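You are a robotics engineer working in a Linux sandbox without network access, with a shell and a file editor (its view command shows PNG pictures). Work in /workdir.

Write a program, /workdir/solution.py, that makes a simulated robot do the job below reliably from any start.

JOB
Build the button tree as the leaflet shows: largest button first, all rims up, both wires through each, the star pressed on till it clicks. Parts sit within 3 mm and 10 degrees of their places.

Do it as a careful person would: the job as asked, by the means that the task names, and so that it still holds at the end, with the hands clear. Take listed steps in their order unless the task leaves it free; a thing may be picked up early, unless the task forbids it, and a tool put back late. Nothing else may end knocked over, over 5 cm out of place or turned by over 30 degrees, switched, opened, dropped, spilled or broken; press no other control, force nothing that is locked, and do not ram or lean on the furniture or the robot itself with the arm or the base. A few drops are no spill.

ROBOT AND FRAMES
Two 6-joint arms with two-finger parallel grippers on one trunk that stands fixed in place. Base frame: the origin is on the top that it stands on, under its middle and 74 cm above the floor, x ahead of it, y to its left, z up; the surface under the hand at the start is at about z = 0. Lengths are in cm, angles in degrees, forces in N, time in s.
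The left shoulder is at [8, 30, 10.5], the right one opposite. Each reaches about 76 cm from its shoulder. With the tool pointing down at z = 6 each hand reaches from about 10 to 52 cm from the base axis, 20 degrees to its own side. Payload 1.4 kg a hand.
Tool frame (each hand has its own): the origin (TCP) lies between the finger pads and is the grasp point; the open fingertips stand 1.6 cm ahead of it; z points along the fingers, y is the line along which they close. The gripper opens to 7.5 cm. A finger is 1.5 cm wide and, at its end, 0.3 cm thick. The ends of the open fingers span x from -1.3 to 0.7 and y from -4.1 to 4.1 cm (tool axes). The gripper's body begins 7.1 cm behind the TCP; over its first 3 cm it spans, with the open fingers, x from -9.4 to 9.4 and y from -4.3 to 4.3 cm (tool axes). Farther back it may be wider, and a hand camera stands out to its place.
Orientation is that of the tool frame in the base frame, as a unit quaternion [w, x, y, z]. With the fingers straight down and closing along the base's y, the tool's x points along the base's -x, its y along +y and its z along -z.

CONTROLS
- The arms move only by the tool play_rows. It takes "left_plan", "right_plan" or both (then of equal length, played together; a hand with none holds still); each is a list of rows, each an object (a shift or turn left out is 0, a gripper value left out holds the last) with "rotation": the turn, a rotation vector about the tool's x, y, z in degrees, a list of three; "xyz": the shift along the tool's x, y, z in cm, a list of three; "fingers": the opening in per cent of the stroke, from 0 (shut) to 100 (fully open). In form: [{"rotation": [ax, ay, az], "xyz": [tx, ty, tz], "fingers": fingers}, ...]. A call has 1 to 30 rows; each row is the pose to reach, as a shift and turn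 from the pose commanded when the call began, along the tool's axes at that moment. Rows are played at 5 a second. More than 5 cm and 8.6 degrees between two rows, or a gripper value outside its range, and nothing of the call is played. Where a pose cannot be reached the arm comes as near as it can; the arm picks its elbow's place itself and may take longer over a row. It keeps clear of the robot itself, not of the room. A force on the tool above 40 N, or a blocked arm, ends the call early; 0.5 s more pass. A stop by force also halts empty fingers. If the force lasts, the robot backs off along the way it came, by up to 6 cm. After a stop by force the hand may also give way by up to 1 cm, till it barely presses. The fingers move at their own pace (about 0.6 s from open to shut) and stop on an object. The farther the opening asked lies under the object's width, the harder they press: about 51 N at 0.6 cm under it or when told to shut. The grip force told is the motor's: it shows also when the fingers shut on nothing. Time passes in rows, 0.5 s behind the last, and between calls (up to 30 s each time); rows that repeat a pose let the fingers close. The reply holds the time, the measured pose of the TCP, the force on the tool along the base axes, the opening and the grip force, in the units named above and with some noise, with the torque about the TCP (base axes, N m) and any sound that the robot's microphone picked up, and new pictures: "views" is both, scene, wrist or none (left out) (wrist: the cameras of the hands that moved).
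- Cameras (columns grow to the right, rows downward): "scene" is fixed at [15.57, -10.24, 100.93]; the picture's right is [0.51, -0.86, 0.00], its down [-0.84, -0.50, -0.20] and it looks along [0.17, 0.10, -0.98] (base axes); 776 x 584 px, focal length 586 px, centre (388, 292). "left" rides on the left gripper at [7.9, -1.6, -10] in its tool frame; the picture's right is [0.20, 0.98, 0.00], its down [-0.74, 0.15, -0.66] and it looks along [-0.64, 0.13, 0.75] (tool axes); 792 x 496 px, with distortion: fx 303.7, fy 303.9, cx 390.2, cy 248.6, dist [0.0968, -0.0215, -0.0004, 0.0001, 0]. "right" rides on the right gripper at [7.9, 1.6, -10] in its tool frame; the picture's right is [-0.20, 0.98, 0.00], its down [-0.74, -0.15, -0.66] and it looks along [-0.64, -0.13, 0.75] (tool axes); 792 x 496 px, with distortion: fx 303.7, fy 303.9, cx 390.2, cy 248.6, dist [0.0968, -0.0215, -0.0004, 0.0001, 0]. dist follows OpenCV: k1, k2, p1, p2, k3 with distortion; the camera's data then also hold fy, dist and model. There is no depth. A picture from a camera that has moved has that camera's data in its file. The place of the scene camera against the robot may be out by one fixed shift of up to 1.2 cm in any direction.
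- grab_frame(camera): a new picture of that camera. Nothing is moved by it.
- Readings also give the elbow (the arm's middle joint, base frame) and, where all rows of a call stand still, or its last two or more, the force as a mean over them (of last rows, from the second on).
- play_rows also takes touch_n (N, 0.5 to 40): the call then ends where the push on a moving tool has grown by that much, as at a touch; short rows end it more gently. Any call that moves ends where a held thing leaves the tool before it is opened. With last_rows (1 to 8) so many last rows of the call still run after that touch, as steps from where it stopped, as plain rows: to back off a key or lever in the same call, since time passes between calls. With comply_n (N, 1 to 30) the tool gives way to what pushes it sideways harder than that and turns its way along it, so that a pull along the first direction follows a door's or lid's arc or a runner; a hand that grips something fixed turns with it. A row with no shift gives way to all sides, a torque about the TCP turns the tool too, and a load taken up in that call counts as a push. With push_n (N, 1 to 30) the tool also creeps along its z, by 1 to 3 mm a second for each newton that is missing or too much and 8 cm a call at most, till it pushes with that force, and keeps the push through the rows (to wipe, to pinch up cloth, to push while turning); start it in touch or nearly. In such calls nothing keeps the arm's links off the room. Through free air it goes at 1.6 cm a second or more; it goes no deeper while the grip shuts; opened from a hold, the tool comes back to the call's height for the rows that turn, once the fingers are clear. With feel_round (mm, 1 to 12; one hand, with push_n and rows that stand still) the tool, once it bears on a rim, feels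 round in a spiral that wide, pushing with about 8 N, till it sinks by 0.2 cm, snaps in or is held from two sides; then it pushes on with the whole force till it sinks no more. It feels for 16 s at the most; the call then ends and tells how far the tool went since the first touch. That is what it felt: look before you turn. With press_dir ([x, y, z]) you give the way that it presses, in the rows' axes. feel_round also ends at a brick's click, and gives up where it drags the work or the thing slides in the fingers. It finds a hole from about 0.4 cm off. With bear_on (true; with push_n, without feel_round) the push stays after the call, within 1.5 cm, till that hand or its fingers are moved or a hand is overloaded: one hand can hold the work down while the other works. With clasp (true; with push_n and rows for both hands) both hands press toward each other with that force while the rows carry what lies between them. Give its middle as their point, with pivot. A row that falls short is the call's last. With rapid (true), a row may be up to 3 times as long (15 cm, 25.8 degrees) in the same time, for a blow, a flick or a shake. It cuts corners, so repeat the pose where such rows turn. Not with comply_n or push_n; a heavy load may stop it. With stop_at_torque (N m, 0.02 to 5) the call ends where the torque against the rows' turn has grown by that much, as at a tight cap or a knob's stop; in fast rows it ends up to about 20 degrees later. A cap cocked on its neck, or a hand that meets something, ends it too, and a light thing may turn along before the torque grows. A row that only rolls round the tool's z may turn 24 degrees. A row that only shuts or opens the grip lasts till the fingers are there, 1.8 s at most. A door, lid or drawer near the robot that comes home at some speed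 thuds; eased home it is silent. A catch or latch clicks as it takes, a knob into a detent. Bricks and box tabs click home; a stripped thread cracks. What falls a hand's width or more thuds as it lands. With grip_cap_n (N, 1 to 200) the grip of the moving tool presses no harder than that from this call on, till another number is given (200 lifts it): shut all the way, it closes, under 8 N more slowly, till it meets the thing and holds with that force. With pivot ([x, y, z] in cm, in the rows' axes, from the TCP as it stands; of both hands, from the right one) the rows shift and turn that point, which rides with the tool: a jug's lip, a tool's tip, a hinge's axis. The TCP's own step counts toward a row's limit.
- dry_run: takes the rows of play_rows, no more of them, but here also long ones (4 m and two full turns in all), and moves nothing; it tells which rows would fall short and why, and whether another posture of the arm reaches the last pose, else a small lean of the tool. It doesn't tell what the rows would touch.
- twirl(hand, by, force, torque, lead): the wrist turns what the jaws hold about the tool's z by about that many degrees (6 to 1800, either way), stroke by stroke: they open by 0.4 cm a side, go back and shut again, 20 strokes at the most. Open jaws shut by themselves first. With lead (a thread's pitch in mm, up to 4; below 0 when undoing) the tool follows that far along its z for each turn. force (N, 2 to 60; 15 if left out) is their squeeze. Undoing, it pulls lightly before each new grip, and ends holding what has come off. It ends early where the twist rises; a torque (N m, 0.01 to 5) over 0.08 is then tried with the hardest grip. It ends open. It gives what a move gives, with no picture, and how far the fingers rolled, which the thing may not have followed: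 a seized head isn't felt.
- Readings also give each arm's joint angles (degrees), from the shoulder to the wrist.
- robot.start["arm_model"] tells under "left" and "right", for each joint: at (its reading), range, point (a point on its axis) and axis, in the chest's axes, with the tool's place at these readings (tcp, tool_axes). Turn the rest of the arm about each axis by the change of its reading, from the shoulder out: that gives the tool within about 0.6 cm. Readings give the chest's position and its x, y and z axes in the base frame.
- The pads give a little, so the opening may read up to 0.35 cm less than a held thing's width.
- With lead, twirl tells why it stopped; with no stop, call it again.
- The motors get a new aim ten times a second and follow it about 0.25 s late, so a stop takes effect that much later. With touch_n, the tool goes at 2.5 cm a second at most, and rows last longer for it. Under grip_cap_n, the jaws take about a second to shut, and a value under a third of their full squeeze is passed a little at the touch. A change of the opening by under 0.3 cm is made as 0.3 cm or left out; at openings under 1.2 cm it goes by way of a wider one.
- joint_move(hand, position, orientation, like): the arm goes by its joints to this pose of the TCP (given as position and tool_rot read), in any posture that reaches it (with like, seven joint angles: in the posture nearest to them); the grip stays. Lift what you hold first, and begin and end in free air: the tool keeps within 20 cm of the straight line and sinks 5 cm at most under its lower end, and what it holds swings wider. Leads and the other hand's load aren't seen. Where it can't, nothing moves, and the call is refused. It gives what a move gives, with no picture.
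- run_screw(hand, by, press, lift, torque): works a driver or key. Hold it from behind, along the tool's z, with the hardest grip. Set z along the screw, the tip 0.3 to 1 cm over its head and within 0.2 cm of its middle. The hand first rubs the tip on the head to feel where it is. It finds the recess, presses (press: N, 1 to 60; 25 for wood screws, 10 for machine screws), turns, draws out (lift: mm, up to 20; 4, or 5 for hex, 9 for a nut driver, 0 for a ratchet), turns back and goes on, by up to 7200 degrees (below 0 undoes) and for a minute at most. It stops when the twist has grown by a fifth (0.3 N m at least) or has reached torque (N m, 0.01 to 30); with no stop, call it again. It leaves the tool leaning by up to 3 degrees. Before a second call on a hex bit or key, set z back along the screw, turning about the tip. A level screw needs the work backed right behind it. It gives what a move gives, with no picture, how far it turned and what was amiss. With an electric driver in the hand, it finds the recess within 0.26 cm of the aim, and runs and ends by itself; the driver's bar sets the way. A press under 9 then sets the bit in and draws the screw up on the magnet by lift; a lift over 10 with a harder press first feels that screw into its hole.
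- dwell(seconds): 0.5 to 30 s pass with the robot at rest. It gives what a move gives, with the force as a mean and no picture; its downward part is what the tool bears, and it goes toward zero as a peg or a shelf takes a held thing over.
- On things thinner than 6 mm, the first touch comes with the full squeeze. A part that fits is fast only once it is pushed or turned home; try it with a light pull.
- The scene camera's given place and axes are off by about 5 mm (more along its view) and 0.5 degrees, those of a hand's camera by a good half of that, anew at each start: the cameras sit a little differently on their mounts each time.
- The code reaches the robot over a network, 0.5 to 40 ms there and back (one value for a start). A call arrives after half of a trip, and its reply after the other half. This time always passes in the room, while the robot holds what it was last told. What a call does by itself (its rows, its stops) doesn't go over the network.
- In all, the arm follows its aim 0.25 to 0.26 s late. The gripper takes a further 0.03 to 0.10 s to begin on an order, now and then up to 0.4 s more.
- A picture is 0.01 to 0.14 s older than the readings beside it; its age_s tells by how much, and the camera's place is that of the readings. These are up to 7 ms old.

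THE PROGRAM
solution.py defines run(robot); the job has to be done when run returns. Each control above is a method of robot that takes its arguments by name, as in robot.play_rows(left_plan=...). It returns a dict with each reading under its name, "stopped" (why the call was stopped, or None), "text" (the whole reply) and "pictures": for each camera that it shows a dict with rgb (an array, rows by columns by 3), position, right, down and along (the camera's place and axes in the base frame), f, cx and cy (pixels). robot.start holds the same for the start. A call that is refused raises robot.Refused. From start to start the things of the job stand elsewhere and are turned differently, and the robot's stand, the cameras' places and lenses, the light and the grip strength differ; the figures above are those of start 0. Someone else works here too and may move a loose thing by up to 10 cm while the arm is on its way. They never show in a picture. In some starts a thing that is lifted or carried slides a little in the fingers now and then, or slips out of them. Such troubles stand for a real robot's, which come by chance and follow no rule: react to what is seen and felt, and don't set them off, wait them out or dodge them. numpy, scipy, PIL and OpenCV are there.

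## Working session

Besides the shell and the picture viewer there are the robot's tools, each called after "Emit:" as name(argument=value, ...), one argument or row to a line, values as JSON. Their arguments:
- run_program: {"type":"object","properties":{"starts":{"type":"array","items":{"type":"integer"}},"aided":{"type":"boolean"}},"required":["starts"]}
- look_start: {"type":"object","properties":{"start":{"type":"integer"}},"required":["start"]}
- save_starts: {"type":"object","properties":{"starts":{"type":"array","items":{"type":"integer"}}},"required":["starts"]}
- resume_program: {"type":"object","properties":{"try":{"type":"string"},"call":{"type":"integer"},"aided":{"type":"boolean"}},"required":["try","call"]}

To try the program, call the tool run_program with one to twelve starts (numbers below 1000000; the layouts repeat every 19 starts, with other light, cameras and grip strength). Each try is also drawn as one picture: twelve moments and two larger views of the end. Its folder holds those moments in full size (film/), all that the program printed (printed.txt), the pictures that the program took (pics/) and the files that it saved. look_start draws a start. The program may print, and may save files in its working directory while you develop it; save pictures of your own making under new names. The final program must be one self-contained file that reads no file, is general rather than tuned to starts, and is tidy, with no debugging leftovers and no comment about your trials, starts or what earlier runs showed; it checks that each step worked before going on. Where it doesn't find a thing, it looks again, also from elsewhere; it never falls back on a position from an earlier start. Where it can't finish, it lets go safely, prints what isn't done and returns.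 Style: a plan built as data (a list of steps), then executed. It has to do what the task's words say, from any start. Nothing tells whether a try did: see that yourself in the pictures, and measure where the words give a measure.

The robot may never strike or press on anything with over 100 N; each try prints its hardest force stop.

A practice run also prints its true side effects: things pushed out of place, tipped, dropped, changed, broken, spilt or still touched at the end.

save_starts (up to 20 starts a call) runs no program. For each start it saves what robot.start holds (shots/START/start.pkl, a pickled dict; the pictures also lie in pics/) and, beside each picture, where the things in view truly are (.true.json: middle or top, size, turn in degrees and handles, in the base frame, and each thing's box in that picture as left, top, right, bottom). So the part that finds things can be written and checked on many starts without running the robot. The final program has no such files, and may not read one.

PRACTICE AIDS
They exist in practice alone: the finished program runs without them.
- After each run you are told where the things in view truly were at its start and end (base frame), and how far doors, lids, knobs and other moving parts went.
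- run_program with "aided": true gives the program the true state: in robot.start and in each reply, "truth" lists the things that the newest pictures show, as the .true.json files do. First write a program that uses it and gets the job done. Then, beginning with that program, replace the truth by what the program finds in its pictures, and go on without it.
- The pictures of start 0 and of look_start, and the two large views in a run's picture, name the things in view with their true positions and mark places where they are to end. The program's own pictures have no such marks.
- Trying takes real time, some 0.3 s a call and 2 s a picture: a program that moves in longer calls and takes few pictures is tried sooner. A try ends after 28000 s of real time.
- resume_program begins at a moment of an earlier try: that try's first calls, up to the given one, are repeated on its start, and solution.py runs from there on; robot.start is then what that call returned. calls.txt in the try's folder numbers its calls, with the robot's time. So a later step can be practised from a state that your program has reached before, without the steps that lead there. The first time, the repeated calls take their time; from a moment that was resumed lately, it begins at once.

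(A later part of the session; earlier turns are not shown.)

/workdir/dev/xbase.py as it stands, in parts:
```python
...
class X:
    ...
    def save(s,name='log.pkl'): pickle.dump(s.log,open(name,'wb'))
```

```bash
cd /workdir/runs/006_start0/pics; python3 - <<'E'
from PIL import Image
import numpy as np
np.set_printoptions(linewidth=200,precision=2,suppress=True)
def cr(f,b,s,g=1.):
    a=np.asarray(Image.open(f).convert('RGB').crop(b)).astype(float)*g
    return Image.fromarray(np.clip(a,0,255).astype(np.uint8)).resize(((b[2]-b[0])*s,(b[3]-b[1])*s),Image.BICUBIC)
m=Image.new('RGB',(1600,1200))
m.paste(cr('124_left.png',(280,110,440,250),5,1.5),(0,0))
m.paste(cr('146_right.png',(345,160,445,300),5,2),(800,0))
m.paste(cr('147_left.png',(320,130,390,230),4,1.5),(1310,0))
m.paste(cr('114_left.png',(290,125,450,325),3,3).crop((0,0,480,500)),(0,700))
m.paste(cr('132_right.png',(365,170,465,270),5,1.3),(490,700))
m.paste(cr('135_right.png',(345,190,445,290),5,1.8),(1000,700))
m.save('/tmp/a.png')
a=np.asarray(Image.open('132_right.png')).astype(float)
for r in (330,340): 
    v=a[r,355:370,1]; print(v, np.diff(v), np.diff((v/255)**2.2)*1000)
v=a[318:334,540,1]; v=a[300,530:560,1]; print(v)
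a=np.asarray(Image.open('124_left.png')).astype(float); v=a[290,130:150,1]; print(a[260:290,215,1])
E
```

```text
[32. 33. 32. 32. 36. 44. 49. 51. 51. 53. 52. 51. 52. 52. 52.] [ 1. -1.  0.  4.  8.  5.  2.  0.  2. -1. -1.  1.  0.  0.] [ 0.73 -0.73  0.    3.08  7.48  5.6   2.44  0.    2.56 -1.29 -1.27  1.27  0.    0.  ]
[32. 33. 33. 32. 33. 37. 46. 51. 50. 50. 51. 51. 51. 52. 53.] [ 1.  0. -1.  1.  4.  9.  5. -1.  0.  1.  0.  0.  1.  1.] [ 0.73  0.   -0.73  0.73  3.18  8.79  5.89 -1.24  0.    1.24  0.    0.    1.27  1.29]
[ 38.  39.  39.  41.  42.  40.  40.  40.  40.  40.  41.  41.  40.  39.  39.  39.  40.  40.  41.  42.  42.  41.  41.  41.  41.  40.  53.  84. 120. 150.]
[ 6.  5.  4.  4. 23. 61. 90. 89. 65. 42. 40. 39. 37. 37. 38. 37. 39. 38. 35. 35. 38. 38. 37. 37. 35. 38. 38. 35. 38. 37.]
```

View /tmp/a.png

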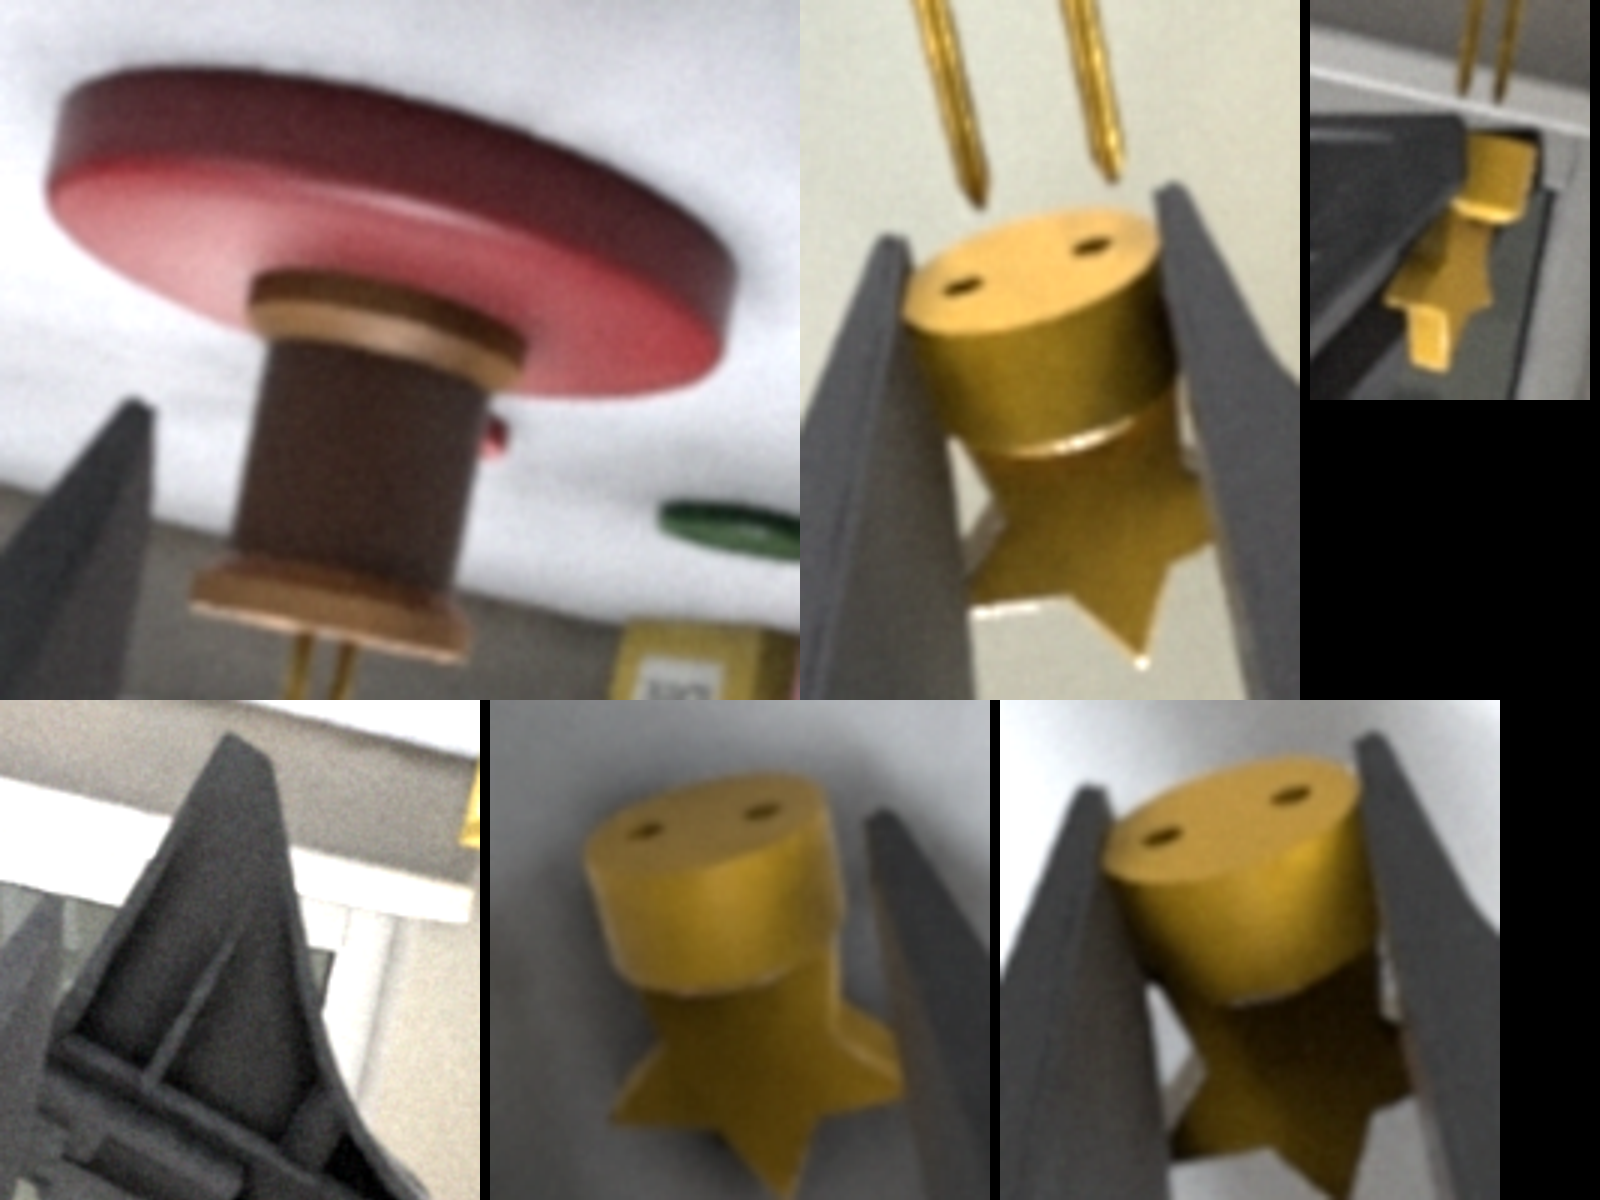

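```bash
cd /workdir; ls; ls dev runs; cat dev/xbase.py
```

```text
dev
pics
runs
shots
solution.py
start0
dev:
cal1.py
cal2.py
cal_004_start0.pkl
cal_004_start9.pkl
e1.py
e2.py
e3.py
e4.py
e5.py
kin.py
mont.py
vis0.py
xbase.py

runs:
002_start19
003_start0
004_start0
004_start9
005_start0
006_start0
007_start1
import numpy as np, pickle, time
from scipy.spatial.transform import Rotation as Rot
np.set_printoptions(precision=2,suppress=True,linewidth=160)
_f=None
def say(*a):
    global _f
    if _f is None: _f=open('say.txt','w')
    print(*a,file=_f,flush=True)
R0=np.diag([-1.,1,-1]); UP=np.array([0,0,1.])
def Rz(d): return Rot.from_euler('z',d,degrees=True).as_matrix()
def Ry(d): return Rot.from_euler('y',d,degrees=True).as_matrix()
def Rx(d): return Rot.from_euler('x',d,degrees=True).as_matrix()
def q2R(q): return Rot.from_quat([q[1],q[2],q[3],q[0]]).as_matrix()
def rv(R): return np.degrees(Rot.from_matrix(R).as_rotvec())
def vr(v): return Rot.from_rotvec(np.radians(v)).as_matrix()
def tool(yaw,tilt): return Rz(yaw)@Ry(-tilt)@R0
SG={'right':1,'left':-1}
LO=np.array([-148,-88,2,-88,2,-118.]); HI=np.array([173,118,175,88,178,118.])
FA=np.hypot(24.5,6); FB=np.degrees(np.arctan2(6,24.5))
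def base(h): return np.array([6,-30.*SG[h],0])
def azim(h,p): d=np.array(p)-base(h); return np.degrees(np.arctan2(d[1],d[0]))
def fk(h,q):
    s=SG[h]; A=Rz(s*q[0]); p=base(h)+A@[2,0,10.5]
    A=A@Ry(q[1]); p=p+A@[0,0,26.4]; A=A@Ry(q[2]-90); p=p+A@[24.5,0,6]
    A=A@Ry(q[3]); p=p+A@[7.4,0,0]; A=A@Rz(-s*(q[4]-90))@Rx(s*q[5])@Ry(90)
    return p+A@[4.4,0,16.63],A
def ik(h,p,R):
    s=SG[h]; W=p-R@[4.4,0,16.63]; a=azim(h,W)
    ph,b,c=Rot.from_matrix(Rz(-a)@R@Ry(-90)).as_euler('YZX',degrees=True)
    r=np.hypot(*(W-base(h))[:2])-2-7.4*np.cos(np.radians(ph)); z=W[2]-10.5+7.4*np.sin(np.radians(ph))
    d=np.hypot(r,z); ce=(d*d-26.4**2-FA**2)/(2*26.4*FA)
    if abs(ce)>1: return None
    e=np.arccos(ce); q2=np.degrees(np.arctan2(r,z)-np.arctan2(FA*np.sin(e),26.4+FA*ce)); q3=np.degrees(e)+FB
    return np.array([s*a,q2,q3,ph-q2-q3+90,90-s*b,s*c])
def margin(h,p,R):
    q=ik(h,p,R)
    return -99 if q is None else min((q-LO).min(),(HI-q).min(),q[2]-FB-10)
class X:
    def __init__(s,robot):
        s.r=robot; s.last=robot.start; s.log=[]; s.truth={}
        s.rec('start',robot.start); s.cmd={h:s.pose(h) for h in SG}; s.off={h:np.zeros(6) for h in SG}
    def raw(s,h,p,R): return fk(h,ik(h,np.array(p,float),R)-s.off[h])
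    def true(s,h): return fk(h,s.q(h)+s.off[h])
    def pose(s,h): return np.array(s.last[h+'_position']),q2R(s.last[h+'_tool_rot'])
    def q(s,h): return np.array(s.last[h+'_joint angles'])[[0,1,3,4,5,6]]
    def rec(s,tag,o):
        if 'left_position' in o: s.last=o
        for t in o.get('truth') or []:
            s.truth[t['size'][0] if t['name']=='coat button' else t['name']]=t
        s.log.append((tag,dict(o)))
        return o
    def go(s,h,p,R=None,step=3.,rstep=6.,hold=0,tag='',fingers=None,**kw):
        p0,Q0=s.cmd[h]; p=np.array(p,float); R=Q0 if R is None else R
        w=rv(Q0.T@R); n=max(1,int(np.ceil(max(np.linalg.norm(p-p0)/step,np.linalg.norm(w)/rstep))))
        poses=[(p0+(p-p0)*k/n,Q0@vr(w*k/n)) for k in range(1,n+1)]+[(p,R)]*hold
        return s.play(h,poses,tag,fingers,**kw)
    def by(s,h,d,**kw): return s.go(h,s.cmd[h][0]+d,**kw)
    def goq(s,h,p,R,tag='',**kw):
        q0=ik(h,*s.cmd[h]); q1=ik(h,np.array(p,float),R); n=1
        while True:
            P=[s.cmd[h]]+[fk(h,q0+(q1-q0)*k/n) for k in range(1,n+1)]
            if all(np.linalg.norm(a[0]-b[0])<4 and np.linalg.norm(rv(a[1].T@b[1]))<7.5 for a,b in zip(P,P[1:])): break
            n+=1
        return s.play(h,P[1:],tag,**kw)
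    def play(s,h,poses,tag='',fingers=None,**kw):
        views=kw.pop('views',None); a,A=s.cmd[h]
        for i in range(0,len(poses),30):
            rows=[]
            for p,R in poses[i:i+30]:
                row={'xyz':(A.T@(p-a)).tolist(),'rotation':rv(A.T@R).tolist()}
                if fingers is not None: row['fingers']=fingers
                rows.append(row)
            k=dict(kw)
            if views and i+30>=len(poses): k['views']=views
            o=s.r.play_rows(**{h+'_plan':rows},**k); a,A=p,R
            s.rec(tag,o); s.cmd[h]=s.pose(h) if o['stopped'] or 'out of reach' in o['text'] else (p,R)
            extra=[l for l in o['text'].split('\n') if not l.startswith(('left_','right_','chest','t:','left joints','right joints'))]
            if extra: say('   !',extra)
            if o['stopped']: say('STOP',o['stopped']); break
        pm,Rm=s.pose(h)
        say(tag,h,'at',pm,'err',pm-p,rv(Rm@R.T),'F',o[h+'_wrist_force'],'w',o[h+'_width'],o[h+'_grasp_force'],'t',o['t'])
        return o
    def pic(s,cam,tag=''):
        return s.rec(tag,s.r.grab_frame(camera=cam))
    def save(s,name='log.pkl'): pickle.dump(s.log,open(name,'wb'))
```

```bash
cd /workdir; cat dev/vis0.py; cat dev/cal2.py; cat dev/e5.py; cat dev/mont.py
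```

```text
import numpy as np, cv2
from scipy.ndimage import map_coordinates, gaussian_filter1d
from scipy.optimize import least_squares
from xbase import *
class Cam:
    def __init__(s,p):
        s.rgb=p['rgb']; s.img=p['rgb'].astype(np.float32)
        s.C=np.array(p['position'],float); s.R=Rot.from_matrix(np.array([p['right'],p['down'],p['along']]).T).as_matrix()
        s.K=np.array([[p['f'],0,p['cx']],[0,p.get('fy',p['f']),p['cy']],[0,0,1.]]); s.d=np.array(p.get('dist',np.zeros(5)),float)
    def proj(s,P,C=None,R=None):
        C=s.C if C is None else C; R=s.R if R is None else R
        Q=(P-C)@R; z=np.maximum(Q[...,2],1e-3); x=Q[...,0]/z; y=Q[...,1]/z; r=x*x+y*y; k1,k2,p1,p2,k3=s.d
        rr=np.minimum(r,3.5); g=1+rr*(k1+rr*(k2+rr*k3))
        return np.stack([s.K[0,0]*(x*g+2*p1*x*y+p2*(r+2*x*x))+s.K[0,2],s.K[1,1]*(y*g+p1*(r+2*y*y)+2*p2*x*y)+s.K[1,2]],-1)
    def ray(s,px):
        u=cv2.undistortPointsIter(np.array(px,float).reshape(-1,1,2),s.K,s.d,None,None,(3,30,1e-6)).reshape(-1,2)
        d=np.c_[u,np.ones(len(u))]@s.R.T
        return d/np.linalg.norm(d,axis=1)[:,None]
    def sample(s,px):
        return cv2.remap(s.img,px[...,0].astype(np.float32),px[...,1].astype(np.float32),cv2.INTER_LINEAR,borderMode=cv2.BORDER_REPLICATE)
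def disc_pts(c,r,h,eye,axis=UP,n=48):
    e1=np.cross(axis,[1,0,0] if abs(axis[0])<.9 else [0,1,0]); e1/=np.linalg.norm(e1); e2=np.cross(axis,e1)
    a=np.arange(n)*2*np.pi/n; N=np.outer(np.cos(a),e1)+np.outer(np.sin(a),e2)
    side=((eye-c-r*N)*N).sum(1)>0; up=np.sign((eye-c)@axis)
    P=c+r*N+np.outer(np.where(side,-up,up)*h/2,axis)
    return P,np.cross(axis,N),side
def normals(cam,P,T,c,C=None,R=None):
    a=cam.proj(P,C,R); t=cam.proj(P+.01*T,C,R)-a; n=np.c_[t[:,1],-t[:,0]]; n/=np.linalg.norm(n,axis=1)[:,None]
    n*=np.sign(((a-cam.proj(c,C,R))*n).sum(1))[:,None]
    return a,n
def edge(cam,a,n,L):
    t=np.arange(-L-3,L+3.01,.5); tang=np.c_[-n[:,1],n[:,0]]
    pr=sum(cam.sample(a[:,None]+t[None,:,None]*n[:,None]+k*tang[:,None]) for k in(-1,0,1))/3
    g=np.linalg.norm(gaussian_filter1d(pr,1.2,axis=1,order=1),axis=2)*2
    w=g*np.exp(-.5*(t/L)**2)*(np.abs(t)<=L); i=w.argmax(1); k=np.arange(len(a))
    for _ in range(2): i=np.clip(i+np.where(g[k,i+1]>g[k,i],1,np.where(g[k,i-1]>g[k,i],-1,0)),5,len(t)-6)
    y0,y1,y2=g[k,i-1],g[k,i],g[k,i+1]; d=np.clip(.5*(y0-y2)/np.minimum(y0-2*y1+y2,-1e-6),-1,1)
    return t[i]+.5*d,y1,pr[k,i-5],pr[k,i+5]
def chroma(img):
    g=np.log(cv2.GaussianBlur(img,(0,0),1.)+12); c=np.dstack([g[...,0]-g[...,1],(g[...,0]+g[...,1])/2-g[...,2]])
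    s=cv2.resize(np.clip(c*250+128,0,255).astype(np.uint8),None,fx=.25,fy=.25,interpolation=cv2.INTER_AREA)
    m=np.dstack([cv2.medianBlur(np.ascontiguousarray(s[...,k]),71) for k in(0,1)])
    return c-(cv2.resize(m.astype(np.float32),c.shape[1::-1])-128)/250
import pickle,sys
from vis0 import *
T,out=pickle.load(open(f'cal_{sys.argv[1]}.pkl','rb'))
D=sorted(T)
def chain(h,q):
    s=SG[h]; A=Rz(s*q[0]); p=base(h)+A@[2,0,10.5]; P=[base(h),p]; Ax=[s*UP,A[:,1]]
    A=A@Ry(q[1]); p=p+A@[0,0,26.4]; P.append(p);Ax.append(A[:,1]); A=A@Ry(q[2]-90); p=p+A@[24.5,0,6];P.append(p);Ax.append(A[:,1])
    A=A@Ry(q[3]); p=p+A@[7.4,0,0]; P.append(p);Ax.append(-s*A[:,2]); A=A@Rz(-s*(q[4]-90)); P.append(p);Ax.append(s*A[:,0]); A=A@Rx(s*q[5])@Ry(90)
    return np.array(P),np.array(Ax),p,A
def grav(h,q):
    P,Ax,W,A=chain(h,q); coms=[(1,(P[1]+P[2])/2,1.4),(2,(P[2]+P[3])/2,1.0),(3,(P[3]+P[4])/2,.45),(4,W+A@[0,0,2],.4),(5,W+A@[1.,0,7],.7)]
    return np.array([sum(m*9.8*np.cross(c-P[j],-UP)@Ax[j] for k,c,m in coms if k>=j) for j in range(6)])/100
for o in out:
    o['P']=np.array([b[1] for b in o['obs']]); o['m']=np.array([b[2] for b in o['obs']]); o['n']=np.array([b[3] for b in o['obs']]); o['sd']=np.array([b[4] for b in o['obs']])
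    o['id']=np.array([D.index(b[0]) for b in o['obs']]); r=o['P']-np.array([T[b[0]] for b in o['obs']]); r[:,2]=0; o['rad']=r/np.linalg.norm(r,axis=1)[:,None]
    o['g']=grav(o['h'],o['q']); o['ch']=chain(o['h'],o['q'])
    c=Cam.__new__(Cam); c.K=o['K']; c.d=o['d']; o['cam']=c
out=[o for o in out if o['nb']>=4]
def run(use,free=False):
    spec=dict(off=(12,3.),mt=(6,.4),mr=(6,.5),xy=(14,.03),dr=(1,.1),b=(4,1),pp=(4,.5),f=(2,.005),flex=(6,1.),base=(12,.3),im=(6*len(out),.15))
    names=[k for k in spec if k in use]; ix={}; n=0
    for k in names: ix[k]=slice(n,n+spec[k][0]); n+=spec[k][0]
    sig=np.concatenate([np.full(*spec[k]) for k in names])
    def get(x,k): return x[ix[k]] if k in ix else np.zeros(spec[k][0])
    def res(x):
        R=[]
        for j,o in enumerate(out):
            i=0 if o['h']=='right' else 1; dq=get(x,'off')[6*i:6*i+6]+get(x,'flex')*o['g']+get(x,'im')[6*j:6*j+6]
            P,Ax,W,A=o['ch']; C=o['C0']+o['Rt']@get(x,'mt')[3*i:3*i+3]; Q=o['R0']@vr(get(x,'mr')[3*i:3*i+3])
            M=Rot.from_rotvec(np.radians(dq)[:,None]*Ax).as_matrix()
            for k in range(5,-1,-1): C=P[k]+M[k]@(C-P[k]); Q=M[k]@Q
            bb=get(x,'base')[6*i:6*i+6]; B=vr(bb[3:]); C=base(o['h'])+B@(C-base(o['h']))+bb[:3]; Q=B@Q
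            X=o['P']+np.c_[get(x,'xy').reshape(7,2),np.zeros(7)][o['id']]+o['rad']*get(x,'dr')
            px=o['cam'].proj(X,C,Q); pp=o['K'][:2,2]; px=pp+(px-pp)*(1+get(x,'f')[i])+get(x,'pp')[2*i:2*i+2]
            R.append(((px-o['m'])*o['n']).sum(1)-get(x,'b')[2*i+o['sd']])
        return np.r_[np.concatenate(R),x/sig*.6]
    x=np.zeros(n)
    for it in range(7):
        r=res(x); J=np.array([(res(x+np.eye(n)[k]*1e-4)-r)/1e-4 for k in range(n)]).T
        w=1/np.sqrt(1+(r/(.4 if it>2 else 5))**2); w[-n:]=1
        x-=np.linalg.lstsq(J*w[:,None],r*w,rcond=None)[0]
    r=res(x)[:-n]; print(use,'MAD',np.median(abs(r))*1.48)
    for k in names:
        if k=='im': print('  im std',x[ix[k]].reshape(-1,6).std(0))
        elif k!='xy': print('  ',k,x[ix[k]]*(100 if k=='f' else 1))
#run(['off','mt','mr','xy','dr','b'])
#run(['off','mt','mr','xy','dr','b','flex'])
#run(['off','mt','mr','xy','dr','b','flex','pp','f','base'])
#run(['off','mt','mr','xy','dr','b','flex','pp','f','im'])
#print(np.array([o['g'] for o in out[::10]]))
run(['off','mr','xy','b'])
def run(robot):
    x=X(robot); h='right'; out=[]
    for p,R in (([34,-12,17],tool(33,20)),([48,-22,17],tool(40,28)),([36,-14,17],tool(30,75))):
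        p=np.array(p,float); x.goq(h,p+[0,0,1],R)
        for n,hold in ((1,0),(3,0),(8,0),(3,3)):
            x.go(h,p+[0,0,1.5],R); x.go(h,p,R,step=.4); E=[x.pose(h)[0]-p]; S=[]
            for k in range(1,9):
                x.go(h,p-[0,0,.25*k],R,step=.2501/n,hold=hold); E.append(x.pose(h)[0]-x.cmd[h][0])
                if k in(3,6):
                    a=x.pose(h)[0]; x.rec('dw',robot.dwell(seconds=1.5)); S.append(x.pose(h)[0]-a)
            az=azim(h,p); E=np.array(E)@Rz(az)*10
            print('rows',n,hold,'rad',E[:,0].round(1),'tan',E[:,1].round(1),'z',E[:,2].round(1),'settle',(np.array(S)@Rz(az)*10).round(1).ravel())
import sys
from PIL import Image
# usage: mont.py out cols scale [crop l,t,r,b] files...
a=sys.argv[1:]; out=a[0]; cols=int(a[1]); sc=float(a[2]); a=a[3:]; crop=None
if ',' in a[0]: crop=tuple(map(int,a[0].split(','))); a=a[1:]
ims=[Image.open(f).convert('RGB') for f in a]
if crop: ims=[i.crop(crop) for i in ims]
ims=[i.resize((int(i.width*sc),int(i.height*sc)),Image.BICUBIC) for i in ims]
w=max(i.width for i in ims); h=max(i.height for i in ims)
m=Image.new('RGB',(w*cols,h*((len(ims)+cols-1)//cols)))
for j,i in enumerate(ims): m.paste(i,((j%cols)*w,(j//cols)*h))
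m.save(out)
```

View /workdir/start0/pics/000_scene.png

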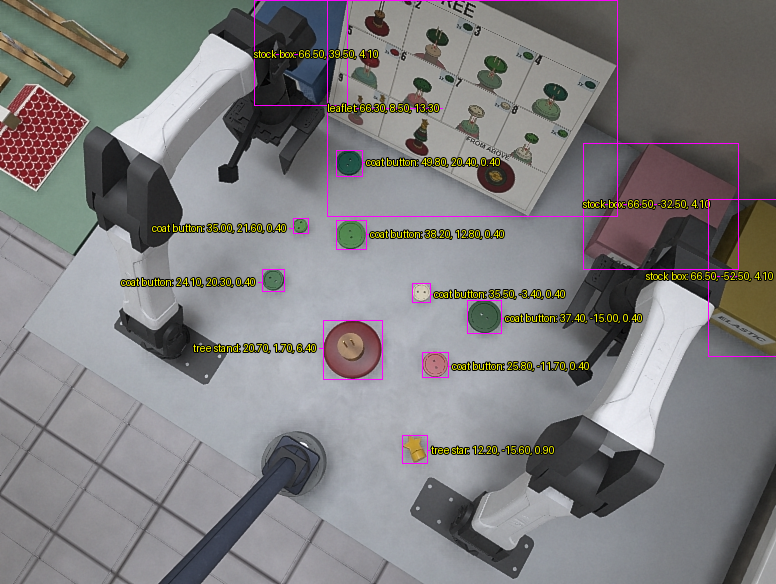

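```bash
cd /workdir; python dev/mont.py /tmp/m.png 2 1 runs/005_start0/pics/008_right.png runs/005_start0/pics/020_right.png runs/005_start0/pics/024_right.png runs/005_start0/pics/025_left.png; ls runs/006_start0/pics | grep png | tr '\n' ' '; cat shots/0/pics/000_scene.true.json | head -c 2500
```

```text
000_left.png 000_right.png 000_scene.png 114_left.png 115_right.png 117_left.png 118_right.png 121_left.png 124_left.png 126_left.png 127_left.png 130_right.png 130_scene.png 132_right.png 133_right.png 134_right.png 135_right.png 137_right.png 138_right.png 140_right.png 140_scene.png 141_left.png 143_right.png 143_scene.png 144_left.png 146_right.png 146_scene.png 147_left.png {"time_s": 0.0, "things": [{"name": "tree stand", "centre": [20.7, 1.7, 6.4], "size": [10.0, 10.0, 12.9], "yaw": 138.0, "tilt": 0, "foot_top_z": [0.0, 12.9], "box": [323, 320, 382, 379]}, {"name": "coat button", "centre": [37.4, -15.0, 0.4], "size": [5.8, 5.8, 0.8], "yaw": 80.0, "tilt": 0, "foot_top_z": [0.0, 0.8], "box": [467, 300, 501, 333]}, {"name": "coat button", "centre": [38.2, 12.8, 0.4], "size": [5.3, 5.3, 0.8], "yaw": -137.0, "tilt": 0, "foot_top_z": [0.0, 0.8], "box": [336, 220, 366, 249]}, {"name": "coat button", "centre": [49.8, 20.4, 0.4], "size": [4.8, 4.8, 0.8], "yaw": -172.0, "tilt": 0, "foot_top_z": [0.0, 0.8], "box": [336, 150, 362, 176]}, {"name": "coat button", "centre": [25.8, -11.7, 0.4], "size": [4.3, 4.3, 0.8], "yaw": 49.0, "tilt": 0, "foot_top_z": [0.0, 0.8], "box": [422, 352, 448, 377]}, {"name": "coat button", "centre": [24.1, 20.3, 0.4], "size": [3.8, 3.8, 0.8], "yaw": -93.0, "tilt": 0, "foot_top_z": [0.0, 0.8], "box": [262, 269, 284, 291]}, {"name": "coat button", "centre": [35.5, -3.4, 0.4], "size": [3.2, 3.2, 0.8], "yaw": 117.0, "tilt": 0, "foot_top_z": [0.0, 0.8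], "box": [412, 283, 430, 302]}, {"name": "coat button", "centre": [35.0, 21.6, 0.4], "size": [2.6, 2.6, 0.8], "yaw": 11.0, "tilt": 0, "foot_top_z": [0.0, 0.8], "box": [293, 218, 308, 233]}, {"name": "tree star", "centre": [12.2, -15.6, 0.9], "size": [3.6, 2.4, 4.4], "yaw": 144.0, "tilt": 103, "foot_top_z": [-1.1, 2.9], "box": [402, 435, 427, 463]}, {"name": "stock box", "centre": [66.5, -32.5, 4.1], "size": [16.3, 20.3, 8.2], "yaw": -90.0, "tilt": 0, "foot_top_z": [0.0, 8.2], "box": [583, 143, 738, 269]}, {"name": "stock box", "centre": [66.5, 39.5, 4.1], "size": [16.3, 20.3, 8.2], "yaw": -90.0, "tilt": 0, "foot_top_z": [0.0, 8.2], "box": [254, 0, 347, 105]}, {"name": "leaflet", "centre": [66.3, 8.5, 13.3], "size": [42.0, 19.3, 26.5], "yaw": -88.0, "tilt": 0, "foot_top_z": [0.0, 26.5], "box": [327, 0, 617, 216]}, {"name": "stock box", "centre": [66.5, -52.5, 4.1], "size": [16.3, 20.3, 8.2], "yaw": -90.0, "tilt": 0, "foot_top_z": [0.0, 8.2], "box": [708, 199, 776, 356]}]}
```

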